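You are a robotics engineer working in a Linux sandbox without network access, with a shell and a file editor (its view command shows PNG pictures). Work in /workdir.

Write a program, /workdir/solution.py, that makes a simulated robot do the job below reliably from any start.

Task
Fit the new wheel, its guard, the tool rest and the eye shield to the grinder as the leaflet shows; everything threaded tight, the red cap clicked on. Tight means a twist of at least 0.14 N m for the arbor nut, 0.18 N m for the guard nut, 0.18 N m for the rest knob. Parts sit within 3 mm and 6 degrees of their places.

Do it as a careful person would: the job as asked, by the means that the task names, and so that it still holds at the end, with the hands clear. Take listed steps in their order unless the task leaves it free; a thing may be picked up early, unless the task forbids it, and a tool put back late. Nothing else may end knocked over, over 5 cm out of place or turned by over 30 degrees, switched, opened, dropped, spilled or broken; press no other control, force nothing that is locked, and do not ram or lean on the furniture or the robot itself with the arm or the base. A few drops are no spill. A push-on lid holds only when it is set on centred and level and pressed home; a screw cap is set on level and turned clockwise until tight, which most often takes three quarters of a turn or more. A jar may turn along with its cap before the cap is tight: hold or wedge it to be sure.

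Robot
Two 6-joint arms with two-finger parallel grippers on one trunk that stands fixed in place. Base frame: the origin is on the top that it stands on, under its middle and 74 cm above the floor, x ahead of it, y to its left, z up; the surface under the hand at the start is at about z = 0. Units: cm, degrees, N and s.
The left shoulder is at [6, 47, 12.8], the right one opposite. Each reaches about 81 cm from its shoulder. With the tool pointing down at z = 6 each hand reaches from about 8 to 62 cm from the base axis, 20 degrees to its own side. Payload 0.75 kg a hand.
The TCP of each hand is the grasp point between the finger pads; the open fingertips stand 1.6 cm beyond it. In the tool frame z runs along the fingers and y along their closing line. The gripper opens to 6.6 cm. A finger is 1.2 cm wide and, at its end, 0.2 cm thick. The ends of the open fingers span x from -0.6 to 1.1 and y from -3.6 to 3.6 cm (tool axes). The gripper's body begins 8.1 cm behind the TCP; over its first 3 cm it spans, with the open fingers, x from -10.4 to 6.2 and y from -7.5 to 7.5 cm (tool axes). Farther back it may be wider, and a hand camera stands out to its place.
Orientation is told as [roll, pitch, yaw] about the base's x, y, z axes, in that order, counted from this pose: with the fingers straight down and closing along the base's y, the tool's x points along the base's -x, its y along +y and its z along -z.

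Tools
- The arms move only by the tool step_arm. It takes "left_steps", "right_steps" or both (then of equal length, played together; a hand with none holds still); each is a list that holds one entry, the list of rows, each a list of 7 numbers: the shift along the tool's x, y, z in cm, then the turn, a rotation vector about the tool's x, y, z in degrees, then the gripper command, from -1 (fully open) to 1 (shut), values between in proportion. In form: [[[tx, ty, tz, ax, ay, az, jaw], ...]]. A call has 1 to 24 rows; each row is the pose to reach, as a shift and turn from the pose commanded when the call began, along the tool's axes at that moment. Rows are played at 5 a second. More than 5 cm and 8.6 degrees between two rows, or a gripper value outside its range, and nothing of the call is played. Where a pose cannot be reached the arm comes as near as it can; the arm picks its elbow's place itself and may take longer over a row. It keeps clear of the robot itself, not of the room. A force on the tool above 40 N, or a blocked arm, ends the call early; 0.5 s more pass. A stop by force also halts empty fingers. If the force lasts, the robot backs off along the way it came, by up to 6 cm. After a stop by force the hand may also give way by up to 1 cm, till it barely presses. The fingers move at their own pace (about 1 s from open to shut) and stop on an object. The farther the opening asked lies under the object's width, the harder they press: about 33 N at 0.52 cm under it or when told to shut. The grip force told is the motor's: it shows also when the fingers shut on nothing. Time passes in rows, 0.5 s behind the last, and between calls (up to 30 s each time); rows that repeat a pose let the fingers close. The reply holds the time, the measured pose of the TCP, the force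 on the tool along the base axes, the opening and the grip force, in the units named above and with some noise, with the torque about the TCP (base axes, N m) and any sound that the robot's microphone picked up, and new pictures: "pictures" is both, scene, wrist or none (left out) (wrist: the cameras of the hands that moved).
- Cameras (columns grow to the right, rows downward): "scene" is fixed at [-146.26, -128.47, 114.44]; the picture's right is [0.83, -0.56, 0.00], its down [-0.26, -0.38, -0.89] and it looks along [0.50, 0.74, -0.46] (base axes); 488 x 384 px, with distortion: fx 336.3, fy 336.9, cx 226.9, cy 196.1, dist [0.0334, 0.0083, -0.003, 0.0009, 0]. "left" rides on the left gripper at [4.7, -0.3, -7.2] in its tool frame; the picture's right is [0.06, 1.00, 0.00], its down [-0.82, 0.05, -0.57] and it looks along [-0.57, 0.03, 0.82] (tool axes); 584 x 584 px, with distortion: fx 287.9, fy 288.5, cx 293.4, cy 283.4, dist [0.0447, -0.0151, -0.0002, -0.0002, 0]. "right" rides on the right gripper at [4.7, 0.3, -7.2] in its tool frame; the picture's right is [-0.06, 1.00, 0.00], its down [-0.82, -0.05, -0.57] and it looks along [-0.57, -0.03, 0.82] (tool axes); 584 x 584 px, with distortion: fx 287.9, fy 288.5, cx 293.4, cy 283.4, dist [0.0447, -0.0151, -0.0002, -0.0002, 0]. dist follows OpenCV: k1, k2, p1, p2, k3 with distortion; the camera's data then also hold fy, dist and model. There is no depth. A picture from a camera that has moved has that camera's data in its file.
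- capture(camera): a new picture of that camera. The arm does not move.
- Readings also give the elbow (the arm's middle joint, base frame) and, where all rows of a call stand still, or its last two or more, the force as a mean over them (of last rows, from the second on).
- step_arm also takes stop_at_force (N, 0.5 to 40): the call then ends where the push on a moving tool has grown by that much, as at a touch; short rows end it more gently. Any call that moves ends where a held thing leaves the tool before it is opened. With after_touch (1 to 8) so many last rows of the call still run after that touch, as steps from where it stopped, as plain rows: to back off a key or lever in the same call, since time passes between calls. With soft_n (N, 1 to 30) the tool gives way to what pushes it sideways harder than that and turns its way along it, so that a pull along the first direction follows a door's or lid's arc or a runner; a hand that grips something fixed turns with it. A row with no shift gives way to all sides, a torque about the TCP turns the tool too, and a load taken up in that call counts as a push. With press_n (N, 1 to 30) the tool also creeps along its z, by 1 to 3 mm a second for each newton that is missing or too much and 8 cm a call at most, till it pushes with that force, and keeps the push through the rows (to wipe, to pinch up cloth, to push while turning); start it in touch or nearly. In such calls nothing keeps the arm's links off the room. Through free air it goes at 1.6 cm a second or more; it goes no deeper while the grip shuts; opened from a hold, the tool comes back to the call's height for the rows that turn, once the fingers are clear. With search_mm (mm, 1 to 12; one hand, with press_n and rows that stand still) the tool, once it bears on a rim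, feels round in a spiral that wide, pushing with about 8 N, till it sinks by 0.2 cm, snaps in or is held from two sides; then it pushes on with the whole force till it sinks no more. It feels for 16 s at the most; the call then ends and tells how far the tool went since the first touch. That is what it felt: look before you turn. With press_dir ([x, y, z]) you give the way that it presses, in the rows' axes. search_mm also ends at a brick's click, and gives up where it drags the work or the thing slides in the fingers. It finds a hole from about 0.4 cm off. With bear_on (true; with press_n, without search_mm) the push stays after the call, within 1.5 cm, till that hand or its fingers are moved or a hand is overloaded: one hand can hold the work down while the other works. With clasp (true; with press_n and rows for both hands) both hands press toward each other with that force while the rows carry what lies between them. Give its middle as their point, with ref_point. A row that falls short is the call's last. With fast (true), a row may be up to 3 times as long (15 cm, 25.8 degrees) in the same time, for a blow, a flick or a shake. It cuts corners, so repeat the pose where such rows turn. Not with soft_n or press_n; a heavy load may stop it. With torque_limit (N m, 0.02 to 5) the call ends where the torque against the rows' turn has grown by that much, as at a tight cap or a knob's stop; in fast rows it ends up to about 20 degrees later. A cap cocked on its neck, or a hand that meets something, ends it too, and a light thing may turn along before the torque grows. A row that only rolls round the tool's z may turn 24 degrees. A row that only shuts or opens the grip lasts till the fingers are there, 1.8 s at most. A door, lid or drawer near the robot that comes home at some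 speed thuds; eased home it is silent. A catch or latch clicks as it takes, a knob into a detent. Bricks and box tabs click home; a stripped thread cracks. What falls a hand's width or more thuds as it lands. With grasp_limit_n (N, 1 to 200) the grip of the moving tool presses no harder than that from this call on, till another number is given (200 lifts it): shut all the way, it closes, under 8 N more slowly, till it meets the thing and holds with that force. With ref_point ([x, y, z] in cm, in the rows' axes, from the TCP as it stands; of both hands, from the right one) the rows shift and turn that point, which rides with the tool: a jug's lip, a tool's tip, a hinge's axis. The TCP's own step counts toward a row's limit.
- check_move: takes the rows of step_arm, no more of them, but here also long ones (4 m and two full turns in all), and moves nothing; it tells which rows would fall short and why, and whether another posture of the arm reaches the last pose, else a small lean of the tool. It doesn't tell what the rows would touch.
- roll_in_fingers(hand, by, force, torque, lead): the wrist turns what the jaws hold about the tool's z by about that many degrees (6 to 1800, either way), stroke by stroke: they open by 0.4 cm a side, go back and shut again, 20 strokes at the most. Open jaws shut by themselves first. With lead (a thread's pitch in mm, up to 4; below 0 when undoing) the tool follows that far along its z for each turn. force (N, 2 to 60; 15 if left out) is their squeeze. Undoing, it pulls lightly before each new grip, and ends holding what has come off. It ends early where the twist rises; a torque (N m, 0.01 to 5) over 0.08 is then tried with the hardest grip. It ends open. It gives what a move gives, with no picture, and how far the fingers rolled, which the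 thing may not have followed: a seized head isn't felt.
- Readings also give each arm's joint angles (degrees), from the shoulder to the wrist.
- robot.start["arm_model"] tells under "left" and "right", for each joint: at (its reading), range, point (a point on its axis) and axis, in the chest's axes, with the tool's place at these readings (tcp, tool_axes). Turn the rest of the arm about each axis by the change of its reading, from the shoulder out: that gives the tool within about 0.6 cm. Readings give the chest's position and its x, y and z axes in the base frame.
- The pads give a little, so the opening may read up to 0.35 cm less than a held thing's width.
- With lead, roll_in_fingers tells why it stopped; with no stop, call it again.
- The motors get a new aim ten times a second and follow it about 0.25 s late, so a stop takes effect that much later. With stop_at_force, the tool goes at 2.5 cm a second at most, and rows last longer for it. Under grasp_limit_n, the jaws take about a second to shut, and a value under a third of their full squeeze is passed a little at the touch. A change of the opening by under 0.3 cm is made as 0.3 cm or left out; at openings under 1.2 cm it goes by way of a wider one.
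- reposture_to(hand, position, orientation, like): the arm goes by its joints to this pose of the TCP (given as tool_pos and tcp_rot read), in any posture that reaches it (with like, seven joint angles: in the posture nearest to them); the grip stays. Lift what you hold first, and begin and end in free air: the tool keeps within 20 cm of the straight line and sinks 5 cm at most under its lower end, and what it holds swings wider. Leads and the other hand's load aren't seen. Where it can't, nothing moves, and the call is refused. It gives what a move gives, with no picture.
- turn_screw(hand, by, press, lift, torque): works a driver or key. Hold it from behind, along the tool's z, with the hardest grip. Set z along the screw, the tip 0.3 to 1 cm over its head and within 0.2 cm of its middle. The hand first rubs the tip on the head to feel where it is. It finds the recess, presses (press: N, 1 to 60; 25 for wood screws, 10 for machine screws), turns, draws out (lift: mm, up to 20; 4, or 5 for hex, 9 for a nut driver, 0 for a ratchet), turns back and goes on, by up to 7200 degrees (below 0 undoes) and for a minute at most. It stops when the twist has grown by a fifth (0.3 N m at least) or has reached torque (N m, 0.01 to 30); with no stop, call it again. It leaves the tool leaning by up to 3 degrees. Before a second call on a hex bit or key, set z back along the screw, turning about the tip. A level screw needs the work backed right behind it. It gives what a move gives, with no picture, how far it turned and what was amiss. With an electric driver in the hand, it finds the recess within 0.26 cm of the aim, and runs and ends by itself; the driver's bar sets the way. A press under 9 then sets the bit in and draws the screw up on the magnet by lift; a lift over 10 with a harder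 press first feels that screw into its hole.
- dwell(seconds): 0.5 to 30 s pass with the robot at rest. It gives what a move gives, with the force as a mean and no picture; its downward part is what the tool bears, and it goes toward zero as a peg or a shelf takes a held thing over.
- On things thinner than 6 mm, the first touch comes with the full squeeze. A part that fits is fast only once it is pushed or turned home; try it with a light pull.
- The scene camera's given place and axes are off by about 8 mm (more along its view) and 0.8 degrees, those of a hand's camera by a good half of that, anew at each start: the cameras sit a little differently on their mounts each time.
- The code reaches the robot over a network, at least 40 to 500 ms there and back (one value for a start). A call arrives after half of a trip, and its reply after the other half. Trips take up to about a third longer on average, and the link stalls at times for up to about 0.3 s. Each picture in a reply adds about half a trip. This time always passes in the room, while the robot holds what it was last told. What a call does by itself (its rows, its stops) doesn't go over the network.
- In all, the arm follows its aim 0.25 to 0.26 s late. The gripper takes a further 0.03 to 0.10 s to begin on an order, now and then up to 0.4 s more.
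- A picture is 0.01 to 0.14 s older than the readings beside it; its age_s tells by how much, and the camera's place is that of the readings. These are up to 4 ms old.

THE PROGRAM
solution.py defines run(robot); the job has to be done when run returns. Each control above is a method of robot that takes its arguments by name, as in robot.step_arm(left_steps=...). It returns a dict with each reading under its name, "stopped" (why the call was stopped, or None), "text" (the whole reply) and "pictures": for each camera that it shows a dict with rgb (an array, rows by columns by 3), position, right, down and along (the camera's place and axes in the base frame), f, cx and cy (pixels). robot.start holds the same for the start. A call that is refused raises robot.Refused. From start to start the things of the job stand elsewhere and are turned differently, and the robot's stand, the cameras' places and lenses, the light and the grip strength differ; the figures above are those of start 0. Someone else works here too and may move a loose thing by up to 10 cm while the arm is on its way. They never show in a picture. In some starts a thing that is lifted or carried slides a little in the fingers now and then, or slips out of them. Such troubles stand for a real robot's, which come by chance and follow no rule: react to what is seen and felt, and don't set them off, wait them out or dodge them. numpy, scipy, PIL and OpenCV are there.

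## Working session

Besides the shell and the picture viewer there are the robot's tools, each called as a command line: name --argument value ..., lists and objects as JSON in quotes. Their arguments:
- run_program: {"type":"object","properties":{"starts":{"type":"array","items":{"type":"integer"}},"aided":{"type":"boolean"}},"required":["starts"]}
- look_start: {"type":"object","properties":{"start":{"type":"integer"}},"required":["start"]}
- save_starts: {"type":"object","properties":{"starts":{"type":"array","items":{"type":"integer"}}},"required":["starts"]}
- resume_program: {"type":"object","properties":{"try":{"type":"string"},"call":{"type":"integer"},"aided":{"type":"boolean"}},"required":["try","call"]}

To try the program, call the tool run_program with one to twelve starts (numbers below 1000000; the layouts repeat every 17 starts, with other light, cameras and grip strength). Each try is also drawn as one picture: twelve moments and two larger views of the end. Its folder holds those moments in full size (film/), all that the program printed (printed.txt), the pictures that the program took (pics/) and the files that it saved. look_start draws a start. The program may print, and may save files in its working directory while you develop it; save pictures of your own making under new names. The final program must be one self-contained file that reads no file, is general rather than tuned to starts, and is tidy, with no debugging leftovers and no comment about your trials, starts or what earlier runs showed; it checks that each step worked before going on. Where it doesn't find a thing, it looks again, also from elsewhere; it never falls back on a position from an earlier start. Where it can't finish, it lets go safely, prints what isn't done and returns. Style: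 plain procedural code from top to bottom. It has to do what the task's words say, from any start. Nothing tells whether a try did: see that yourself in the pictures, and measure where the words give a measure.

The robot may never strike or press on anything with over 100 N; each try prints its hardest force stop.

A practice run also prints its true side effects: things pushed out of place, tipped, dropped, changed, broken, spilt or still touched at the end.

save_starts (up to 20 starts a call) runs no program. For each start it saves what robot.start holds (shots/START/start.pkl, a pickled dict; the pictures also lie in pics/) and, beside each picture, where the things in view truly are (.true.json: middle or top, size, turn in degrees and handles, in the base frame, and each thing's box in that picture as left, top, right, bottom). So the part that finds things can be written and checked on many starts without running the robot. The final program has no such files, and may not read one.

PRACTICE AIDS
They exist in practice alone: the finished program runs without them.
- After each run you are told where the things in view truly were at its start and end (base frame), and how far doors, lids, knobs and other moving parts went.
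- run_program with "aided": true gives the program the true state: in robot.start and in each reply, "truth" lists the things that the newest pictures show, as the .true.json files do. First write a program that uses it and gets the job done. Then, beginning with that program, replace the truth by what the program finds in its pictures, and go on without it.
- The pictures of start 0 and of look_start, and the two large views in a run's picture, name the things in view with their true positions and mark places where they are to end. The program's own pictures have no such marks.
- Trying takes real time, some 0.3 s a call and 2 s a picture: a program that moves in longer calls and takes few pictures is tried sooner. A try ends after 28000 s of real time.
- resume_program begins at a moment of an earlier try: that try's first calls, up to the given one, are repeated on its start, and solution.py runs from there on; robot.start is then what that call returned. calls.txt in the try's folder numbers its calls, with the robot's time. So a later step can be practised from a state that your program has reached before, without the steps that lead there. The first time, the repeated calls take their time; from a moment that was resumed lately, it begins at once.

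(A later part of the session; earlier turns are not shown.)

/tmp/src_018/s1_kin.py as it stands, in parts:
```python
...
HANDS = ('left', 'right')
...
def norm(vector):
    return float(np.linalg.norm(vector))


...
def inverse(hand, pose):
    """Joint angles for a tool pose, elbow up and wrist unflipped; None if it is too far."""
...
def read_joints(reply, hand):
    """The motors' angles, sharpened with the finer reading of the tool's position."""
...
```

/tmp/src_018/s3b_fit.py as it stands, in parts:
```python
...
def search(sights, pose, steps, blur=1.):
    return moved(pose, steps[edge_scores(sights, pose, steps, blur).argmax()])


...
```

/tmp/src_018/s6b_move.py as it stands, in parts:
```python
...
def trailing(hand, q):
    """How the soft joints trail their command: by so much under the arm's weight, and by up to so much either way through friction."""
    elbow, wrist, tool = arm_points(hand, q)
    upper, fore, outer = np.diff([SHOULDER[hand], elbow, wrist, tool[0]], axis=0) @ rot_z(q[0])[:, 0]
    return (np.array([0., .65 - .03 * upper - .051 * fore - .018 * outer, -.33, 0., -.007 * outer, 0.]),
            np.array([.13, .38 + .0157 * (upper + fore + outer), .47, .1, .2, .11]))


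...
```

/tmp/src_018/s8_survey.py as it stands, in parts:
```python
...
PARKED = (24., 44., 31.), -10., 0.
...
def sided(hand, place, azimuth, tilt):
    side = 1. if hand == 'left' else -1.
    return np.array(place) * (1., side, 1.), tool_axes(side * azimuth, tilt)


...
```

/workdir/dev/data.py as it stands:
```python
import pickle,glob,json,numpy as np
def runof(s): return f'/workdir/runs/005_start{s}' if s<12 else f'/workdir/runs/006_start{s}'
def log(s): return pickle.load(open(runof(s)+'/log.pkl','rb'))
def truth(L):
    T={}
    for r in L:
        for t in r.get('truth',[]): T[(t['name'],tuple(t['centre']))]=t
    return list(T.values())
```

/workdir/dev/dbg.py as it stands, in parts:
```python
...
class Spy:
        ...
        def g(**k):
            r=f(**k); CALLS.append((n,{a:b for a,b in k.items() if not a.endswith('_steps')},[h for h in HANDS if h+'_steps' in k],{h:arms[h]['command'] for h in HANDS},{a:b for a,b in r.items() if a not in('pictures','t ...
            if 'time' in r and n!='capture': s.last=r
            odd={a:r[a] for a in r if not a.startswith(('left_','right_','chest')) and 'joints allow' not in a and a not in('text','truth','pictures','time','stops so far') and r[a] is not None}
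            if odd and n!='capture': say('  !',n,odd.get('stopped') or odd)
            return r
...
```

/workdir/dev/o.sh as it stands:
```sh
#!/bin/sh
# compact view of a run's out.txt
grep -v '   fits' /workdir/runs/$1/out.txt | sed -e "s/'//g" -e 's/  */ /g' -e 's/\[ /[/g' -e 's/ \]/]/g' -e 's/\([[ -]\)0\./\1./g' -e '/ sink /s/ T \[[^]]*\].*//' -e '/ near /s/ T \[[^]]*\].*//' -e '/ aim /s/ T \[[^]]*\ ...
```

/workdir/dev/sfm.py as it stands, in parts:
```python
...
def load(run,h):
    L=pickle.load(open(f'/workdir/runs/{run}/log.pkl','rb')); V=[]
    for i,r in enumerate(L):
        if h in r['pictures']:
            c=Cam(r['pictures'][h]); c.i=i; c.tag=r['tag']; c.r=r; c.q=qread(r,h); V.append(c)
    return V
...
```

```bash
cd /workdir; cat > dev/nuts.py <<'EOF'
import re,sys
# finishing strokes: yaw of the nut relative to its last, H = torque stop at that limit
for run in sys.argv[1:]:
    cur=None; out=[]
    for l in open(f'/workdir/runs/{run}/out.txt'):
        if '=====' in l: kind=' '.join(l.split()[2:4])[:9]
        if ' swing ' in l: cur=[kind,[],l.split()[2:4]]; out.append(cur)
        if ' turned ' in l:
            w=l.split(); m=re.search(r' y(-?\d+) t',l); g=re.search(r' g ([\d.]+)',l)
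            cur[1].append((int(w[2]),float(w[3]),int(w[4])-int(w[5]),float(w[6]),'HALT' in l,int(m.group(1)) if m else None,float(g.group(1))))
    for k,S,sw in out:
        ys=[s[5] for s in S if s[5] is not None]; end=ys[-1] if ys else 0
        i=next((j for j,s in enumerate(S) if s[4] or s[2]<=80 and j>2),len(S)-1)
        print(run[4:],k,f'g{S[-1][6]:.0f} n{len(S)}',' '.join((f"{(s[5]-end+180)%360-180}" if s[5] is not None else '?')+(f"H{s[3]:.2f}"[:5].replace('H0','H') if s[4] else '') for s in S[max(0,i-1):]))
EOF
python dev/nuts.py 018_start{2,3,5,6,7,9,10}
```

```text
start2 arbor nut g31 n12 18 13H.15 6H.21 0H.27
start2 guard nut g30 n19 77 20H.19 3H.25 0H.31
start2 guard nut g30 n16 19 20H.19 5H.25 0H.31
start2 guard nut g30 n18 -138 149 72 10H.19 6H.25 0 0H.31
start2 knob 0.11 g29 n17 80 22 16H.19 9H.25 0H.31
start3 arbor nut g23 n16 62 15H.15 6H.21 0 0H.27
start3 guard nut g22 n31 -148 128 54 7H.19 4 3 3 2 2 1H.25 1 1 0 0
start3 guard nut g23 n37 66 13 10H.19 5 4 4H.25 3 3 2 2 1 1 1 0
start3 guard nut g23 n1 0
start3 guard nut g23 n36 -59 -133 152 78 3 -71 -145 142 68 -8 -82 -158 129 54 -21 -94 -169 117 45 -30 -105 -178 105 28 -44 -122 163 89 14 -61 -134 150 75 0
start3 knob 0.11 g22 n17 60 16H.19 9H.19 0H.25 0H.31
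start5 arbor nut g31 n17 101 22H.05 -150 44 -123 70 -95 96 21H.05 15H.10 0H.15 0H.20 0H.25 0H.30 0H.35 0H.40
start5 guard nut g31 n29 147 107H.05 -18 -139 100 -20 -143 93 -33 -165 71 -50 -169 71 -50 -169 70 43H.05 32H.10 18H.15 15H.20 10H.25 8H.30 6 5H.35 3 1 0H.40
start5 guard nut g31 n40 -127 -168H.05 27 -48H.05 147 -22 170 5 -164 153H.05 125H.05 -43 -88H.05 -165 123 51 -24 -99 -168 121 44 44H.10 39H.15 30H.20 30H.25 24H.30 19 18H.35 16 13 11 10 8 7 6 5 4 2 1 0H.40
start5 guard nut g31 n24 89 45H.05 25H.10 19H.15 15H.20 12H.25 3 2H.30 2H.35 0H.40
start5 knob 0.11 g31 n18 -127 158 90 15 -142 63 16H.19 3H.25 0H.31
start6 arbor nut g33 n12 54 11H.15 3H.21 0H.27
start6 guard nut g33 n21 -84 -160 97 15H.19 3H.25 0H.31
start6 guard nut g33 n16 135 9H.19 6H.25 1 0H.31
start6 guard nut g33 n21 -113 170 101 23 10H.19 4H.25 2 0H.31
start6 knob 0.11 g32 n16 70 12H.19 5H.25 0H.31
start7 arbor nut g33 n11 144 0H.15 0H.21 0H.27
start7 guard nut g33 n20 -122 161 88 17 9H.19 0H.25 0H.31
start7 guard nut g33 n17 151 9H.19 1 1H.25 0 0
start9 arbor nut g33 n11 166 3H.15 0H.21 0H.27
start9 guard nut g33 n23 -94 -174 110 37 15H.19 2H.25 0H.31
start9 guard nut g33 n21 157 63H.19 56H.25 0 0H.31
start9 guard nut g33 n16 40 13H.19 3H.25 0H.31
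start9 knob 0.11 g32 n16 67 9H.19 1H.25 0H.31
start10 arbor nut g34 n12 143 3H.15 0H.21 0H.27
start10 guard nut g32 n28 8 8H.19 0H.25 0H.31
start10 guard nut g33 n18 137 6H.19 2 2H.25 1 0 0H.31
start10 guard nut g33 n16 45 16H.19 5H.25 0H.31
start10 knob 0.18 g33 n16 76 17H.19 4H.25 0H.31
```

```bash
cd /workdir; sh dev/o.sh 018_start3 170 | sed -n '/===== cap/,$p' | grep -v -E 'near|close' | head -42; for s in 0 1 2 3 5 6 7 9 10 11; do echo "$s: $(awk '/=====/{k=$3} / down False/{printf "%s@%s ",k,$1}' runs/018_start$s/out.txt)"; done
```

```text
956 ===== cap .13 left 10.0 [17.97 1.16 .] l0.0 y24 3740 197
963 picked F [.8 .5 -3.5] T [-.14 -.07 -.03] w 1.57 [.04 . -.05] rot [-. -.6 -.4]
967 measured .65 [.02 -.01 .19 1.08 .71 -.] [32.66 4.55 20.5] l1.3 y-60 true [32.9 4.4] z20.3 y-130 t0
967 aim [.44 .21 2.3] rot [1.1 .8 .] F [6.2 -9.9 3.5]
968 sink 19.5 [.44 .14 1.24] F [6.8 -10. 3.3]
969 sink 18.6 [.35 .15 .85] F [5.9 -9.5 5.7]
969 cap true [32.9 4.4] z18.9 y-130 t2
970 sink 18.15 [.37 .14 .81] F [2.7 -5.8 11.2]
970 cap true [32.9 4.4] z18.8 y-130 t2
971 sink 17.75 [.49 -.03 .75] F [4.2 -5.8 18.5]
971 cap true [33.0 4.2] z18.8 y-130 t1
972 sink 17.35 [.56 -.17 .66] F [3.9 -5.8 19.7]
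972 cap true [33.0 4.1] z18.7 y-130 t5
973 sink 17.05 [.56 -.14 .62] F [4.6 -5.6 20.9]
973 cap true [33.0 4.1] z18.7 y-130 t6
973 down False
975 measured .51 [-.03 .01 .06 .11 -.02 .] [32.73 4.58 20.43] l0.0 y-60 true [33.0 4.4] z20.2 y-130 t9
975 aim [.51 .25 2.23] rot [-. . .2] F [-5. 7.8 -4.6]
976 sink 19.5 [.46 .17 1.59] F [2.7 -3.2 3.6]
977 sink 18.6 [.25 .3 .81] F [2.7 -2.7 -.5]
977 cap true [32.8 4.5] z18.8 y-130 t8
978 sink 18.15 [.47 .07 .72] F [3.9 -6.4 10.3]
978 cap true [33.0 4.3] z18.7 y-130 t7
979 sink 17.75 [.59 -.11 .66] F [3.1 -5.1 18.]
979 cap true [33.1 4.1] z18.7 y-130 t7
980 sink 17.35 [.54 -.09 .66] F [3.7 -5.5 20.1]
980 cap true [33.0 4.1] z18.7 y-130 t6
981 sink 17.05 [.53 -.1 .69] F [3.7 -5.5 21.3]
981 cap true [33.0 4.1] z18.7 y-130 t6
981 down False
983 measured .62 [-.04 .09 .05 7.47 4.33 .01] [32.7 4.64 20.41] l8.6 y-60 true [33.0 4.4] z20.1 y-130 t9
983 aim [.48 .3 2.21] rot [7.5 4.3 .3] F [-4.5 8.6 -4.9]
985 measured .69 [-.03 -.02 -.02 .26 .13 -.] [32.47 4.46 20.49] l0.5 y-60 true [32.8 4.4] z20.4 y-130 t1
985 aim [.24 .13 2.29] rot [. .5 -.] F [4.9 -8.3 2.6]
986 sink 19.5 [.29 .13 1.45] F [5.1 -8.3 2.4]
987 sink 18.6 [.29 .39 .78] F [2.4 -5. 2.3]
987 cap true [32.8 4.6] z18.9 y-130 t1
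988 sink 18.15 [.45 .12 .74] F [2.9 -2.4 13.5]
988 cap true [33.0 4.4] z18.8 y-130 t2
989 sink 17.75 [.52 -.04 .73] F [2.8 -2.2 17.4]
989 cap true [33.1 4.2] z18.8 y-130 t2
990 sink 17.35 [.55 -.11 .68] F [3.8 -5.4 20.4]
0: collar@69 
1: guard@63 arbor@196 arbor@201 
2: flange@156 flange@161 sleeve@235 sleeve@281 hood@309 
3: bush@125 bush@130 sleeve@254 guard@360 guard@592 guard@599 guard@666 spark@858 spark@863 eye@891 eye@898 eye@903 eye@908 eye@913 eye@918 eye@938 eye@943 cap@973 cap@981 cap@991 cap@1022 cap@1032 cap@1040 cap@1048 cap@1056 cap@1081 cap@1089 cap@1115 cap@1125 cap@1133 cap@1141 cap@1149 cap@1182 cap@1194 cap@1225 
5: guard@51 flange@94 flange@167 
6: flange@150 sleeve@255 
7: hood@298 hood@306 guard@467 guard@472 guard@477 guard@482 guard@487 guard@492 guard@516 guard@521 guard@526 guard@531 guard@536 guard@541 guard@563 guard@568 guard@573 guard@578 guard@583 guard@588 guard@624 guard@670 guard@675 guard@680 guard@685 guard@690 guard@695 
9: collar@72 sleeve@229 sleeve@234 guard@343 
10: flange@143 sleeve@208 sleeve@234 hood@281 hood@289 hood@297 hood@305 hood@313 tool@527 cap@667 cap@675 cap@683 
11: guard@48 guard@53 
```

```bash
cd /workdir; cat > dev/lag.py <<'EOF'
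exec(open('/workdir/dev/load.py').read())
run,h,a,b=sys.argv[1],sys.argv[2],int(sys.argv[3]),int(sys.argv[4])
C=pickle.load(open(f'/workdir/runs/{run}/calls.pkl','rb'))
for i,c in enumerate(C):
    if a<=i+1<=b and h+'_joint angles' in c[4] and (h in c[2] or c[1].get('hand')==h):
        q=read_joints(c[4],h); qc=inverse(h,c[3][h])
        print(i+1,c[0][:6],np.round(q).astype(int),'lag',qc-q-trailing(h,q)[0] if qc is not None else None,[k[:40] for k in c[4] if 'joints allow' in k],(c[4].get('stopped') or '')[:60])
EOF
python dev/lag.py 018_start3 left 835 975 | awk 'NR<32 || NR%4==0' | cut -c1-160; sed -n 96,169p src/s1_kin.py
```

```text
843 step_a [-55   7 109 -23  62  92] lag [-0.95  0.16  0.84  0.2  -0.71 -0.59] ["left joints allow a turn about the tool'"] 
844 step_a [-57  12 109 -25  58  97] lag [-0.7   0.21  1.01  0.15 -0.66 -0.45] ["left joints allow a turn about the tool'"] 
845 step_a [-58  13 110 -25  55  98] lag [-0.79  0.26  0.91  0.18 -0.61 -0.49] ["left joints allow a turn about the tool'"] 
846 step_a [-58  14 111 -26  54  98] lag [-0.78  0.27  1.06  0.2  -0.86 -0.77] ["left joints allow a turn about the tool'"] 
847 step_a [-58  15 111 -26  55  98] lag [-0.75 -0.    1.01  0.46 -0.99 -0.95] ["left joints allow a turn about the tool'"] 
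848 step_a [-58  15 111 -26  55  98] lag [-0.75 -0.06  1.02  0.47 -1.01 -0.94] ["left joints allow a turn about the tool'"] 
849 step_a [-55   9 106 -24  65  97] lag [-0.76 -1.94  0.26  0.78 -0.5  -1.03] ["left joints allow a turn about the tool'"] 
850 step_a [-58  21  57   3  82 -12] lag [-1.02  0.2   0.44  1.11 -0.64 -0.96] ["left joints allow a turn about the tool'"] 
852 step_a [-58  20  61   3  79 -12] lag [-1.12 -2.27  1.6   1.24 -0.86 -1.17] ["left joints allow a turn about the tool'"] 
854 step_a [-59  22  59   5  81 -17] lag [-1.06  0.23  0.31  1.13 -0.12 -1.03] ["left joints allow a turn about the tool'"] 
856 step_a [-59  21  61   5  79 -17] lag [-1.03 -2.57  2.02  1.13 -1.08 -1.47] ["left joints allow a turn about the tool'"] 
857 step_a [-59  20  64   5  76 -18] lag [-0.83 -1.63  1.49  1.28 -0.7  -0.58] ["left joints allow a turn about the tool'"] 
859 step_a [-59  21  60   5  80 -17] lag [-0.9   0.31  0.08  0.98  0.12 -0.68] ["left joints allow a turn about the tool'"] 
861 step_a [-59  21  62   5  79 -18] lag [-0.86 -1.95  1.83  1.19 -1.05 -0.82] ["left joints allow a turn about the tool'"] 
862 step_a [-59  20  64   4  76 -17] lag [-0.89 -1.65  1.59  1.15 -0.96 -1.18] ["left joints allow a turn about the tool'"] 
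864 step_a [-59  21  59   5  81 -17] lag [-1.05  0.26  0.42  1.07 -0.14 -0.69] ["left joints allow a turn about the tool'"] 
866 step_a [-59  21  62   5  79 -17] lag [-1.13 -2.45  2.03  1.31 -1.22 -1.15] ["left joints allow a turn about the tool'"] 
867 step_a [-59  20  65   5  76 -18] lag [-0.79 -1.88  1.32  1.12 -0.18 -0.61] ["left joints allow a turn about the tool'"] 
869 step_a [-59  20  66   4  75 -18] lag [-0.62 -0.49  1.27  1.41  0.02 -0.36] ["left joints allow a turn about the tool'"] 
871 step_a [-59  21  70   5  71 -19] lag [-0.68  0.04  1.29  1.29 -0.34 -0.62] ["left joints allow a turn about the tool'"] 
872 step_a [-59  21  73   5  67 -19] lag [-0.64  0.38  1.43  1.36 -0.51 -1.06] ["left joints allow a turn about the tool'"] 
873 step_a [-59  21  74   5  67 -19] lag [-0.6   0.43  1.36  1.41 -0.46 -0.98] ["left joints allow a turn about the tool'"] 
874 step_a [-59  17  69   4  75 -18] lag [-1.18 -1.8   0.31  0.99 -0.07 -0.81] ["left joints allow a turn about the tool'"] 
877 step_a [-50 -11 129   2  81  10] lag [-1.03 -0.17  0.99  0.32 -0.22 -1.32] ["left joints allow a turn about the tool'"] 
878 step_a [-50  -8 135   2  74  10] lag [-1.14 -0.55  1.39  0.52 -0.61 -1.42] ["left joints allow a turn about the tool'"] 
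879 step_a [-50  -7 137   2  70  10] lag [-1.21 -0.6   1.22  0.52 -0.39 -1.5 ] ["left joints allow a turn about the tool'"] 
880 step_a [-50  -7 138   2  69   9] lag [-0.85 -0.43  1.3   0.24 -0.61 -1.23] ["left joints allow a turn about the tool'"] 
881 step_a [-50  -7 138   2  69   9] lag [-0.85 -0.77  1.06  0.14 -0.52 -1.23] ["left joints allow a turn about the tool'"] 
882 step_a [-50  -7 138   2  69  10] lag [-0.88 -1.01  0.48  0.25 -0.52 -1.35] ["left joints allow a turn about the tool'"] 
883 step_a [-50  -7 138   2  69   9] lag [-0.77 -1.02  0.55  0.25 -0.51 -1.25] ["left joints allow a turn about the tool'"] 
884 step_a [-50 -11 129   2  82  11] lag [-1.31 -1.86  0.38  0.16 -0.12 -1.2 ] ["left joints allow a turn about the tool'"] 
885 step_a [-65  24  51  17  96 120] lag [-0.96  0.21  0.69  0.92 -0.38 -0.62] ["left joints allow a turn about the tool'"] 
892 step_a [-64  24  53  16  94 119] lag [-0.89  0.09  0.82  0.76 -0.04 -0.81] ["left joints allow a turn about the tool'"] 
899 step_a [-64  24  54  15  93 119] lag [-1.06  0.42  0.22  0.94  0.14 -0.71] ["left joints allow a turn about the tool'"] 
906 step_a [-64  24  56  15  92 118] lag [-1.01 -2.35  1.82  1.   -0.61 -1.35] ["left joints allow a turn about the tool'"] 
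912 step_a [-64  22  59  15  90 117] lag [-0.88 -1.27  1.2   0.86  0.11 -0.81] ["left joints allow a turn about the tool'"] 
920 step_a [-72   1 121  20  54  96] lag [-0.89  0.47  0.63  0.85 -0.09 -1.27] ["left joints allow a turn about the tool'"] 
924 step_a [-52 -10 127 -18  48  49] lag [-0.94 -1.86  1.21  0.89 -0.97 -1.95] ["left joints allow a turn about the tool'"] 
928 step_a [-54  -1 130 -21  36  53] lag [-1.12 -0.19  0.85  1.27 -0.93 -1.98] ["left joints allow a turn about the tool'"] 
932 step_a [-52  18  60 -14  86  39] lag [-1.15 -0.08  0.74  1.11 -0.45 -1.13] ["left joints allow a turn about the tool'"] 
939 step_a [-52  19  61 -13  86  41] lag [-0.97 -0.21  0.95  0.7  -0.7  -0.83] ["left joints allow a turn about the tool'"] 
946 step_a [-52  20  62 -13  85  41] lag [-0.91 -2.46  2.24  0.67 -1.42 -0.36] ["left joints allow a turn about the tool'"] 
952 step_a [-52  16  78 -17  69  46] lag [-0.47 -0.36  1.66  0.84 -1.16 -0.43] ["left joints allow a turn about the tool'"] 
958 step_a [ -79   28   79    9   75 -104] lag [-1.05  0.9   0.57  0.89 -0.18 -1.49] ["left joints allow a turn about the tool'"] 
962 step_a [ -78   32   84    9   66 -105] lag [-0.65  0.76  0.82  1.19 -0.26 -1.35] ["left joints allow a turn about the tool'"] 
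968 step_a [-57  22  63  -2  84   5] lag [-0.95 -2.26  1.69  0.87 -0.88 -0.97] ["left joints allow a turn about the tool'"] 
972 step_a [-57  21  66  -2  80   5] lag [-0.9   0.71  2.96  0.9  -0.98 -0.91] ["left joints allow a turn about the tool'"] 

def arm_points(hand, q):
    """Elbow, wrist and tool pose for the six joint angles."""
    waist = rot_z(q[0])
    elbow = SHOULDER[hand] + waist @ rot_y(q[1]) @ (ELBOW_OFFSET, 0., UPPER_ARM)
    forearm = waist @ rot_y(q[1] + q[2] - 90.)
    wrist = elbow + FOREARM * forearm[:, 0]
    axes = forearm @ rot_x(q[3]) @ rot_y(q[4]) @ rot_x(q[5]) @ WRIST_TO_TOOL
    return elbow, wrist, (wrist + HAND_LENGTH * axes[:, 2], axes)


def forward(hand, q):
    return arm_points(hand, q)[2]


def inverse(hand, pose):
    """Joint angles for a tool pose, elbow up and wrist unflipped; None if it is too far."""
    wrist = pose[0] - HAND_LENGTH * pose[1][:, 2] - SHOULDER[hand]
    upper = math.hypot(ELBOW_OFFSET, UPPER_ARM)
    cosine = (wrist @ wrist - upper ** 2 - FOREARM ** 2) / (2 * upper * FOREARM)
    if abs(cosine) > 1:
        return None
    bend, offset = math.acos(cosine), math.atan2(ELBOW_OFFSET, UPPER_ARM)
    q1 = heading(wrist)
    q2 = math.degrees(math.atan2(math.hypot(wrist[0], wrist[1]), wrist[2]) - offset
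                      - math.atan2(FOREARM * math.sin(bend), upper + FOREARM * cosine))
    q3 = math.degrees(bend + offset)
    w = (rot_z(q1) @ rot_y(q2 + q3 - 90.)).T @ pose[1] @ WRIST_TO_TOOL.T
    return np.array([q1, q2, q3, math.degrees(math.atan2(w[1, 0], -w[2, 0])),
                     math.degrees(math.acos(max(-1., min(1., w[0, 0])))), math.degrees(math.atan2(w[0, 1], w[0, 2]))])


def jacobian(hand, q):
    """Tool shift (cm) and turn (degrees), in base axes, for a degree of each joint."""
    elbow, wrist, (tcp, axes) = arm_points(hand, q)
    across = rot_z(q[0])[:, 1]
    forearm = rot_z(q[0]) @ rot_y(q[1] + q[2] - 90.) @ rot_x(q[3])
    turn = np.array([UP, across, across, forearm[:, 0], forearm[:, 1], axes[:, 2]])
    lever = tcp - np.array([SHOULDER[hand], SHOULDER[hand], elbow, wrist, wrist, wrist])
    return np.vstack([np.radians(np.cross(turn, lever)).T, turn.T])


def pose_error(goal, pose):
    return np.r_[goal[0] - pose[0], vec_of(goal[1] @ pose[1].T)]


def read_joints(reply, hand):
    """The motors' angles, sharpened with the finer reading of the tool's position."""
    q = np.array(reply[hand + '_joint angles'], float)[[0, 1, 3, 4, 5, 6]]
    if hand == 'left':
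        q = q * (-1, 1, 1, -1, 1, -1)
    roll, pitch, yaw = reply[hand + '_tcp_rot']
    told = np.array(reply[hand + '_tool_pos'], float), rot_z(yaw) @ rot_y(pitch) @ rot_x(roll) @ TOOL_DOWN
    weight = 1 / np.array([.012, .012, .012, .06, .06, .06])
    system = np.vstack([jacobian(hand, q) * weight[:, None], np.eye(6) / .035])
    return q + np.linalg.lstsq(system, np.r_[pose_error(told, forward(hand, q)) * weight, np.zeros(6)], rcond=None)[0]


def camera_mount(hand, errors):
    """Pose of a hand's camera in its tool frame."""
    side = 1. if hand == 'right' else -1.
    axes = rot_z(3.43 * side) @ rot_y(-35.11) @ rot_z(90.)
    return np.array([4.73, .29 * side, -7.17]) + errors[6:9], axes @ rot_vec(errors[9:12])


def true_tool(hand, q, errors=None):
    return forward(hand, q + (calibration[hand] if errors is None else errors)[:6])


def true_camera(hand, q, errors=None):
    errors = calibration[hand] if errors is None else errors
    return compose(true_tool(hand, q, errors), camera_mount(hand, errors))
```

```bash
cd /workdir; sed -i "s/,\[k\[:40\] for k in c\[4\] if 'joints allow' in k\]//" dev/lag.py; python dev/lag.py 018_start3 left 1 843 > /tmp/l.txt; grep -n repost /tmp/l.txt | cut -c1-120; awk '{s=$0; sub(/.*lag \[ */,"",s); split(s,a," "); if (a[1]<-0.6 && !f) {f=NR} } END{print f}' /tmp/l.txt; awk '$1>=505' /tmp/l.txt | cut -c1-130 | head -40; sed -n '/^520/,/^530/p' runs/018_start3/calls.txt | cut -c1-250
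```

```text
520 1627.8 s step_arm
521 1632.6 s step_arm
522 1636.1 s step_arm
523 1641.2 s step_arm
524 1645.3 s step_arm
525 1648.2 s step_arm
526 1650.1 s reposture_to
527 1654.6 s step_arm
528 1656.6 s step_arm
529 1658.1 s step_arm
530 1659.4 s step_armTraceback (most recent call last):
  File "/workdir/dev/lag.py", line 6, in <module>
    q=read_joints(c[4],h); qc=inverse(h,c[3][h])
                              ~~~~~~~^^^^^^^^^^^
  File "/workdir/src/s1_kin.py", line 113, in inverse
    wrist = pose[0] - HAND_LENGTH * pose[1][:, 2] - SHOULDER[hand]
            ~~~~^^^
TypeError: 'NoneType' object is not subscriptable
```

```bash
cd /workdir; python dev/lag.py 018_start3 left 3 843 > /tmp/l.txt; grep repost /tmp/l.txt | cut -c1-120; awk '$1>=505' /tmp/l.txt | cut -c1-130 | head -30; python - <<'EOF'
import pickle
C=pickle.load(open('/workdir/runs/018_start3/calls.pkl','rb'))
for i in (525,526): print(C[i][0],C[i][1],{k:v for k,v in C[i][4].items() if k!='truth'})
EOF
```

```text
48 repost [-24  26  90 -31  76 120] lag [-0.   -0.    0.01 -0.07  0.    0.  ] 
538 step_a [-26  12  69 -17  87  55] lag [-0.54 -0.42  0.95 -0.09 -0.88  0.31] 
539 step_a [-48   6  76  -1  83  -1] lag [-1.17 -1.83  0.9   0.78 -0.13 -1.28] 
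540 step_a [-54   1  79   8  95 -61] lag [-1.42 -2.01  0.94  0.88  0.04 -1.22] 
541 step_a [-68  -4  85  -1  94   3] lag [-1.75 -2.01  1.1   0.58 -0.36 -1.39] 
542 step_a [-70 -18  98  -1  99 -69] lag [-1.93 -1.3   0.73  0.65  0.25 -1.84] 
543 step_a [-54 -22 102  -6  98  76] lag [-1.68 -1.58  0.71  0.43 -0.15 -1.42] 
544 step_a [-22 -19  98  -9  94  53] lag [-0.36 -0.53 -0.   -0.04 -0.01 -0.6 ] 
545 step_a [-30 -17  97   9 100 -82] lag [-1.51 -0.56  0.28  0.91  0.36 -1.36] 
546 step_a [  0 -20  94  -1 106   2] lag [ 0.12 -2.2   0.26 -0.02  0.28  0.25] 
547 step_a [ 51 -19 100   1 104  18] lag [ 1.86 -0.22  0.69 -0.47 -0.17  1.99] 
548 step_a [17  2 76 -1 97 -1] lag [ 0.35 -0.55  0.67 -0.36 -0.31  0.3 ] 
549 step_a [-16   6  71  -1 104  -4] lag [-0.59 -0.61  0.91  0.14 -0.37 -0.39] 
550 step_a [ -9 -30 102  -1 108   3] lag [ 0.1  -2.1   1.05 -0.03  0.32  0.13] 
556 step_a [-39  39  42  -3  94  22] lag [-0.76 -0.7   1.91  0.28 -1.4  -0.16] 
557 step_a [ -9 -30 103  -1 107   2] lag [ 0.33 -1.86  0.77  0.18  0.48 -0.14] 
561 step_a [-74 -21 117   8  81 104] lag [-1.88  0.22  0.48  0.9   0.18 -1.14] 
562 step_a [-75 -20 117   8  81 106] lag [-1.58  0.27  0.43  0.7   0.13 -1.47] 
563 step_a [-80 -31 124   5  94  41] lag [-2.77 -0.91  0.42  0.31  0.46 -2.79] 
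564 step_a [-97 -29 123  -7  94 -35] lag [-2.64  1.01 -0.75  0.32 -0.31 -2.72] 
565 step_a [ -9 -29 102  -1 108   2] lag [ 0.47 -1.86  0.09  0.08  0.6   0.27] 
583 step_a [-79  17  80  35  59 -60] lag [-1.13 -0.22  1.28  1.47 -0.23 -1.23] 
605 step_a [ -9 -30 102  -1 108   2] lag [ 0.25 -1.83  0.68 -0.12  0.72  0.38] 
615 step_a [-26  12  69 -17  88  55] lag [-0.38 -0.7   1.05 -0.11 -0.78  0.13] 
616 step_a [-48   7  75   0  84  -2] lag [-1.03 -2.14  1.35  0.62 -0.66 -0.82] 
617 step_a [-54   1  79   8  95 -61] lag [-1.41 -1.86  1.02  0.89  0.17 -1.52] 
618 step_a [-68  -4  85  -1  94   3] lag [-1.57 -1.5   0.72  0.59 -0.06 -1.17] 
619 step_a [-70 -18  98  -1  99 -69] lag [-1.96 -1.24  0.54  0.68  0.23 -1.74] 
620 step_a [-54 -22 102  -6  98  76] lag [-1.69 -1.64  0.75  0.43 -0.17 -1.23] 
621 step_a [-22 -18  98  -9  95  54] lag [-0.33 -0.83  0.47 -0.04 -0.12 -0.71] 
622 step_a [-31 -17  97   9 100 -83] lag [-1.19 -0.63  0.14  0.61  0.32 -1.05] 
reposture_to {'hand': 'right', 'position': [36.87811630532588, 2.4705004278449216, 26.983656041615344], 'orientation': [-2.8609907873578595, -31.2251069458918, 94.5902219326311], 'like': [51.8, 34.1, 0.0, 40.2, 18.5, 82.3, -40.3]} {'stopped': None, 'time': 1650.1, 'left_tool_pos': [24.06, 43.99, 30.83], 'left_tcp_rot': [-0.7, -0.1, -11.8], 'left_wrist_force': [0.0, -0.1, 1.0], 'left_ft_torque': [-0.01, 0.01, -0.02], 'left_gripper_width': 6.59, 'left_finger_force': 0.0, 'left_joint angles': [8.8, -30.8, 0.0, 103.0, 0.7, 107.8, -2.9], 'left_elbow': [-4.11, 48.61, 41.6], 'right_tool_pos': [37.13, 2.71, 25.13], 'right_tcp_rot': [-1.5, -29.8, 93.7], 'right_wrist_force': [2.5, 3.4, 0.4], 'right_ft_torque': [0.04, 0.05, 0.02], 'right_gripper_width': 3.66, 'right_finger_force': 0.1, 'right_joint angles': [51.8, 34.0, 0.0, 40.4, 18.4, 82.1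, -40.3], 'right_elbow': [19.4, -29.91, 34.3], 'chest position': [-0.02, -0.0, 12.8], 'chest axes': [[1.0, 0.0, 0.0], [0.0, 1.0, 0.0], [0.0, 0.0, 1.0]]}
step_arm {'pictures': 'wrist'} {'stopped': None, 'time': 1654.6, 'left_tool_pos': [24.06, 43.99, 30.83], 'left_tcp_rot': [-0.7, -0.1, -11.8], 'left_wrist_force': [0.3, -0.4, 0.2], 'left_mean force': [0.33, 0.15, 0.23], 'left_ft_torque': [0.0, 0.02, 0.0], 'left_gripper_width': 6.59, 'left_finger_force': 0.1, 'left_joint angles': [8.8, -30.8, 0.0, 103.0, 0.7, 107.8, -2.9], 'left_elbow': [-4.11, 48.61, 41.6], 'right_tool_pos': [48.89, -36.26, 8.08], 'right_tcp_rot': [-0.9, -10.9, 0.6], 'right_wrist_force': [1.3, 0.5, 2.9], 'right_mean force': [0.86, 0.15, 2.69], 'right_ft_torque': [-0.01, 0.15, -0.01], 'right_gripper_width': 6.58, 'right_finger_force': 0.0, 'right_joint angles': [15.7, 14.8, 0.0, 100.0, -4.5, 55.0, 17.4], 'right_elbow': [18.92, -43.39, 40.28], "right joints allow a turn about the tool's z of": [150.0, -190.0], 'chest position': [-0.02, -0.0, 12.8], 'chest axes': [[1.0, 0.0, 0.0], [0.0, 1.0, 0.0], [0.0, 0.0, 1.0]]}
```

```bash
cd /workdir; awk '$1>=40 && $1<=540' /tmp/l.txt | cut -c1-130 | awk 'NR<14 || NR%5==0'; grep -n '  !' runs/018_start3/out.txt | head -12 | cut -c1-150
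```

```text
42 step_a [-24  25  90 -30  77 119] lag [ 0.19  1.17  0.13 -0.47  0.34  0.22] 
43 step_a [-26  28  92 -31  71 120] lag [-0.11  1.11  0.57 -0.6  -0.32  0.68] 
44 step_a [-27  29  93 -32  69 120] lag [-0.15  0.96  0.63 -0.81 -0.42  0.48] 
45 step_a [-27  29  94 -33  67 121] lag [-0.12  1.    0.31 -0.31  0.06 -0.03] 
46 step_a [-27  29  94 -33  67 122] lag [-0.18  0.9   0.21 -0.03  0.07 -0.25] 
47 step_a [-24  26  90 -31  76 120] lag [ 0.14 -1.21 -0.36 -0.04  0.03 -0.2 ] stopped in row 10 (left hand): the held thing left t
48 repost [-24  26  90 -31  76 120] lag [-0.   -0.    0.01 -0.07  0.    0.  ] 
49 step_a [-31  22  64   6  86 136] lag [-0.23 -1.14  0.21  0.32 -0.29 -0.13] 
50 step_a [-30  10  83   9  90  76] lag [ 0.14 -0.85  0.46  0.21  0.07 -0.38] 
51 step_a [-37   4  91   1  95   9] lag [-0.19 -0.8   0.35 -0.24 -0.03 -0.11] 
52 step_a [-21  25  90 -30  76 118] lag [ 0.16  1.1  -0.5  -0.25 -0.13  0.33] 
53 step_a [-23  27  93 -32  70 120] lag [-0.3   1.11  0.22 -0.25 -0.03 -0.08] 
54 step_a [-24  28  94 -33  68 121] lag [-0.24  1.09  0.19 -0.17  0.19  0.1 ] 
56 step_a [-25  29  95 -33  68 121] lag [-0.16  0.86  0.25 -0.06  0.01  0.05] 
64 step_a [-46  41  37 -26  85  57] lag [-0.13 -1.03  0.71 -0.31 -0.34  0.28] 
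70 step_a [-46  38  53 -27  72  63] lag [-0.08  0.02  0.37 -0.38 -0.32 -0.1 ] 
93 step_a [ -9 -31 103  -1 108   2] lag [ 0.54 -0.59  0.42 -0.4   0.16  0.56] 
142 step_a [-17   2 116  23  37 -43] lag [ 0.17 -0.96  0.49 -0.01 -0.12  0.03] 
147 step_a [-15   9 115  25  32 -45] lag [ 0.07  0.94 -0.4   0.5  -0.16 -0.38] 
152 step_a [-52  28  53   2  69  -2] lag [-0.13  1.16 -1.13 -0.4  -0.03  0.06] 
161 step_a [-51  28  61  -1  62  -2] lag [ 0.18 -1.23  0.23 -0.41 -0.47 -0.08] 
168 step_a [-116    4  114   23   73 -128] lag [ 0.22  1.05  0.59  0.45 -0.47  0.09] 
173 step_a [-111   14  121   32   61 -129] lag [ 0.18  0.72  0.62  0.09 -0.33 -0.41] 
180 step_a [-54  29  58  -5  63   9] lag [ 0.08  0.87  0.49  0.07 -0.49 -0.02] 
186 step_a [-54  29  62  -5  60   9] lag [ 0.15 -0.22  0.57 -0.23 -0.69  0.19] 
204 step_a [ -9 -31 102  -1 108   3] lag [-0.06 -0.38 -0.45 -0.12  0.44 -0.13] 
294 step_a [-72   9  92  26  44 -40] lag [-0.14  1.17  0.34  0.07 -0.38 -0.21] 
366 step_a [ -9 -30 102  -1 108   2] lag [ 0.12 -1.92  1.08  0.05  0.42  0.39] 
540 step_a [-54   1  79   8  95 -61] lag [-1.42 -2.01  0.94  0.88  0.04 -1.22] 
33:47   ! step_arm stopped in row 10 (left hand): the held thing left the tool; the commanded pose is now the measured one
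221:231   ! step_arm stopped in row 9 (right hand): the torque grew by the amount asked; the commanded pose is now the measured one
225:233   ! step_arm stopped in row 6 (right hand): the torque grew by the amount asked; the commanded pose is now the measured one
229:238   ! step_arm stopped in row 4 (right hand): the torque grew by the amount asked; the commanded pose is now the measured one
306:311   ! step_arm stopped in row 10 (right hand): the held thing left the tool; the commanded pose is now the measured one
335:343   ! step_arm stopped in row 8 (right hand): the held thing left the tool; the commanded pose is now the measured one
390:407   ! step_arm stopped in row 10 (right hand): the torque grew by the amount asked; the commanded pose is now the measured one
403:421   ! step_arm stopped in row 6 (right hand): the torque grew by the amount asked; the commanded pose is now the measured one
465:498   ! step_arm stopped in row 4 (right hand): the torque grew by the amount asked; the commanded pose is now the measured one
472:505   ! step_arm stopped in row 6 (right hand): the torque grew by the amount asked; the commanded pose is now the measured one
495:532   ! step_arm stopped in row 9 (right hand): the held thing left the tool; the commanded pose is now the measured one
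544:607   ! step_arm {'heard': 'thud'}
```

```bash
cd /workdir; awk '$1>=200 && $1<=540' /tmp/l.txt | cut -c1-130;  python - <<'EOF'
import pickle
C=pickle.load(open('/workdir/runs/018_start3/calls.pkl','rb'))
last=None
for i in range(200,540):
    p=C[i][4].get('left_tool_pos')
    if p and (last is None or max(abs(a-b) for a,b in zip(p,last))>.1): print(i+1,C[i][0],C[i][2],p,C[i][3]['left'][0].round(2),(C[i][4].get('stopped') or '')[:50]); last=p
EOF
```

```text
204 step_a [ -9 -31 102  -1 108   3] lag [-0.06 -0.38 -0.45 -0.12  0.44 -0.13] 
249 step_a [-32  29  64 -38  67  68] lag [-0.16  1.47 -0.75 -0.53 -0.18  0.43] 
265 step_a [ -8 -31 103  -1 108   3] lag [-0.19 -0.64  0.26  0.06  0.46 -0.71] 
273 step_a [-69  -5  99  20  64 -44] lag [-0.38  1.15 -0.56  0.33 -0.06 -0.41] 
285 step_a [ -9 -31 103  -1 108   2] lag [ 0.5  -0.46  0.19 -0.24  0.5   0.37] 
294 step_a [-72   9  92  26  44 -40] lag [-0.14  1.17  0.34  0.07 -0.38 -0.21] 
305 step_a [ -9 -31 102  -1 108   2] lag [ 0.37 -0.77  0.6  -0.29  0.26  0.21] 
324 step_a [-60   5  87   8  59 -17] lag [-0.82  0.53 -0.06  0.96 -0.46 -0.95] 
336 step_a [ -9 -30 102  -1 108   2] lag [ 0.42 -1.35  0.76 -0.2   0.47  0.48] 
355 step_a [-51  15  75   3  62  -6] lag [-1.06 -0.14  0.7   0.79 -0.87 -0.8 ] 
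366 step_a [ -9 -30 102  -1 108   2] lag [ 0.12 -1.92  1.08  0.05  0.42  0.39] 
441 step_a [-28  39  46 -42 104 101] lag [-0.63 -1.09  2.72 -0.1  -1.18  1.18] 
447 step_a [ -9 -30 102  -1 108   3] lag [ 0.06 -2.1   1.03  0.07  0.28 -0.24] 
538 step_a [-26  12  69 -17  87  55] lag [-0.54 -0.42  0.95 -0.09 -0.88  0.31] 
539 step_a [-48   6  76  -1  83  -1] lag [-1.17 -1.83  0.9   0.78 -0.13 -1.28] 
540 step_a [-54   1  79   8  95 -61] lag [-1.42 -2.01  0.94  0.88  0.04 -1.22] 
201 step_arm ['right'] [30.75, 6.79, 20.48] [30.85  6.66 20.92] 
202 step_arm ['right'] [30.7, 6.81, 20.37] [30.85  6.66 20.92] 
204 step_arm ['left'] [24.18, 43.91, 31.47] [23.86 43.9  32.14] 
205 step_arm ['right'] [24.08, 43.92, 31.61] [23.86 43.9  32.14] 
206 step_arm ['right'] [24.07, 43.91, 31.71] [23.86 43.9  32.14] 
211 step_arm ['right'] [24.0, 43.91, 31.82] [23.86 43.9  32.14] 
225 step_arm ['right'] [23.91, 43.93, 31.92] [23.86 43.9  32.14] 
249 step_arm ['left'] [48.2, 7.27, 19.96] [48.33  6.87 20.92] 
250 step_arm ['right'] [48.23, 7.15, 19.98] [48.33  6.87 20.92] 
255 step_arm ['right'] [48.28, 7.05, 20.0] [48.33  6.87 20.92] 
261 step_arm ['right'] [48.3, 6.96, 19.9] [48.33  6.87 20.92] 
265 step_arm ['left'] [24.12, 43.92, 30.94] [23.61 43.96 31.34] 
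267 step_arm ['right'] [24.01, 43.96, 30.88] [23.61 43.96 31.34] 
273 step_arm ['left'] [26.03, 10.95, 23.65] [26.   10.52 24.26] 
276 step_arm ['right'] [26.06, 10.82, 23.64] [26.   10.52 24.26] 
280 step_arm ['right'] [26.05, 10.68, 23.74] [26.   10.52 24.26] 
285 step_arm ['left'] [23.99, 43.72, 31.03] [23.55 43.87 31.4 ] 
286 step_arm ['right'] [23.86, 43.75, 30.98] [23.55 43.87 31.4 ] 
293 step_arm ['right'] [23.74, 43.78, 30.96] [23.55 43.87 31.4 ] 
294 step_arm ['left'] [27.48, -0.43, 20.83] [27.37 -0.59 21.1 ] 
297 step_arm ['right'] [27.45, -0.45, 20.69] [27.37 -0.59 21.1 ] 
298 step_arm ['right'] [27.42, -0.42, 20.57] [27.37 -0.59 21.1 ] 
302 step_arm ['right'] [27.39, -0.45, 20.47] [27.37 -0.59 21.1 ] 
305 step_arm ['left'] [24.2, 43.81, 31.31] [23.67 43.91 31.58] 
308 step_arm ['right'] [24.08, 43.83, 31.24] [23.67 43.91 31.58] 
324 step_arm ['left'] [31.79, 6.21, 23.55] [31.5   5.86 24.6 ] 
327 step_arm ['right'] [31.78, 6.08, 23.61] [31.5   5.86 24.6 ] 
331 step_arm ['right'] [31.8, 5.96, 23.62] [31.5   5.86 24.6 ] 
336 step_arm ['left'] [24.31, 43.78, 31.05] [23.49 43.98 31.44] 
337 step_arm ['right'] [24.16, 43.83, 31.02] [23.49 43.98 31.44] 
355 step_arm ['left'] [40.15, 6.43, 23.43] [39.49  6.06 24.82] 
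358 step_arm ['right'] [40.2, 6.31, 23.53] [39.49  6.06 24.82] 
361 step_arm ['right'] [40.21, 6.2, 23.52] [39.49  6.06 24.82] 
366 step_arm ['left'] [24.33, 43.84, 30.96] [23.29 44.06 31.35] 
367 step_arm ['right'] [24.27, 43.9, 30.85] [23.29 44.06 31.35] 
370 step_arm ['right'] [24.16, 43.91, 30.86] [23.29 44.06 31.35] 
375 step_arm ['right'] [24.06, 43.92, 30.92] [23.29 44.06 31.35] 
389 step_arm ['right'] [23.95, 43.88, 30.93] [23.29 44.06 31.35] 
441 step_arm ['left'] [43.78, 12.26, 20.3] [42.93 12.   21.42] 
445 step_arm ['right'] [43.77, 12.19, 20.14] [42.93 12.   21.42] 
447 step_arm ['left'] [24.4, 43.8, 30.81] [23.37 44.01 31.28] 
451 step_arm ['right'] [24.28, 43.86, 30.72] [23.37 44.01 31.28] 
459 step_arm ['right'] [24.18, 43.94, 30.76] [23.37 44.01 31.28] 
473 step_arm ['right'] [24.08, 43.98, 30.81] [23.37 44.01 31.28] 
538 step_arm ['left', 'right'] [44.53, 22.06, 27.01] [44.04 21.8  28.09] 
539 step_arm ['left', 'right'] [35.51, 14.2, 26.9] [34.44 14.46 28.91] 
540 step_arm ['left', 'right'] [30.53, 18.27, 27.73] [29.47 18.67 29.45] 
```

```bash
cd /workdir; cat > /tmp/t6.py <<'EOF'
exec(open('/workdir/dev/load.py').read())
for s in (1,2,3,5,6,7,9,10):
    C=pickle.load(open(f'/workdir/runs/018_start{s}/calls.pkl','rb'))
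    for h in HANDS:
        out=[]
        for i,c in enumerate(C[2:],3):
            if c[1].get('hand')==h and c[0]=='reposture_to': out.append('R')
            elif h in c[2] and norm(np.array(c[4][h+'_tool_pos'])-sided(h,*PARKED)[0])<2.5:
                j=next((k for k in range(i,len(C)) if h in C[k][2]),len(C)-1)-1; r=next(C[k][4] for k in range(j,0,-1) if h+'_tool_pos' in C[k][4])
                d=np.array(r[h+'_tool_pos'])-c[3][h][0]; out.append(f'{d[0]:.1f},{d[1]:.1f}')
        print(s,h[0],' '.join(out).replace('0.','.')[:230])
EOF
python /tmp/t6.py
```

```text
1 l .2,.0 .2,.0 .3,.0 .3,-.0 .4,-.0 .3,.0 .4,.0 .3,-.0 .3,.0 .1,.1 .3,.2 .2,.2 .2,.1 -6.7,.9
1 r .3,.2 R .3,.1 .2,.0 R .5,.1 .1,.0 .2,.1 .2,.1 .3,.1
2 l .4,-.0 R R .2,-.1 .1,-.2 .2,.0 .3,-.0 R R .2,-.0 .1,-.2 .2,-.1 -.0,-.3 .2,-.5 .6,-.3
2 r .2,.1 .3,.0 .5,.0 .4,.1 .4,.0 .3,.0 .4,.1 .5,.1 .2,-.1 .3,-.0 .3,.0 .3,-.0 R R .1,.1 .3,.0 3.2,51.1
3 l .1,.0 R .2,-.3 .2,-.0 .2,-.0 .2,-.1 .0,.0 .3,.1 .2,-.1 .4,-.1 .6,-.1 .7,-.1 .7,-.0 .9,-.2 .8,-.2 .8,-.2 .8,-.1 .9,-.1 .8,-.2 .8,-.1 .7,-.0 .8,-.1 .7,-.1 1.0,-.1 .9,-.2 1.0,-.1 -1.9,-39.3
3 r .3,.2 .3,.1 .4,.3 .5,.3 R R R R R R .5,.0 .4,.1 .2,-.0 .3,.1 .2,-.0 .3,.0 R .2,.0 .0,-.0 .2,-.0 .1,.1 .1,.0 .2,.1 .0,-.0 .1,-.0 .1,.1 .1,.0 .2,.0 .1,.1 .1,-.0
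5 l .3,-.1 R R .2,-.2 .2,-.1 .2,.1 .1,-.1 R R R R .2,-.1 .3,-.1 .0,.1 R .3,-.1
5 r .1,.1 .3,-.0 .1,.1 .2,.1 .1,.0 .2,.1 .2,-.0 .3,.0 .4,.0 .6,.1 .6,.2 .7,.3 .7,.3 R .2,.1 .3,.1 .4,.2 .6,46.9
6 l .3,-.1 .1,-.0 R .2,.0 -.0,.0 .1,-.1 R R R .2,.0 .2,-.0 .0,.0 .4,-.1
6 r .2,.0 .1,.0 .2,-.0 .1,.1 .1,.0 .2,-.0 -.0,-.0 -.0,.0 R R R .2,.1 .0,-.0 .0,-.0 .0,.0 R .5,.1 .2,.1 .2,.0 .3,.1 -3.2,42.5
7 l .4,-.2 R .3,-.0 .2,.0 .3,-.2 R R .3,-.3 .4,-.4 R .3,-.1 5.0,-1.6
7 r .2,.0 .2,.1 .3,.1 .3,.1 .2,.1 .1,.1 .1,-.0 .2,.1 .1,-.1 .2,-.0 .0,-.0 .0,-.0 R .1,.0 .1,.1 .0,.0 .2,.0 .1,.2 .1,.0 .2,.2
9 l .2,-.1 R .2,.0 -.0,-.1 .2,-.1 .1,.1 .0,-.0 R .2,-.1 .0,-.0 .1,-.1 -.0,-.0 .3,-.2
9 r .2,.1 .4,.0 .3,.1 .2,.0 .2,.1 .3,.0 .3,.1 .2,.1 .0,.0 R R .3,.1 .0,.1 R R .3,.1 .3,.0 .2,.0 -5.8,43.0
10 l .3,-.1 R .2,-.1 .2,.0 .1,-.0 .2,-.0 R R .2,-.0 .0,-.0 .2,-.0 -.1,-.1 .3,-.2
10 r .3,.0 .2,.0 .2,.0 .3,.1 .3,.1 .2,.1 .3,.0 .2,.1 .0,.0 .2,.1 .1,-.0 .1,-.0 R R .2,.1 .2,.1 .2,.1 4.7,42.5
```

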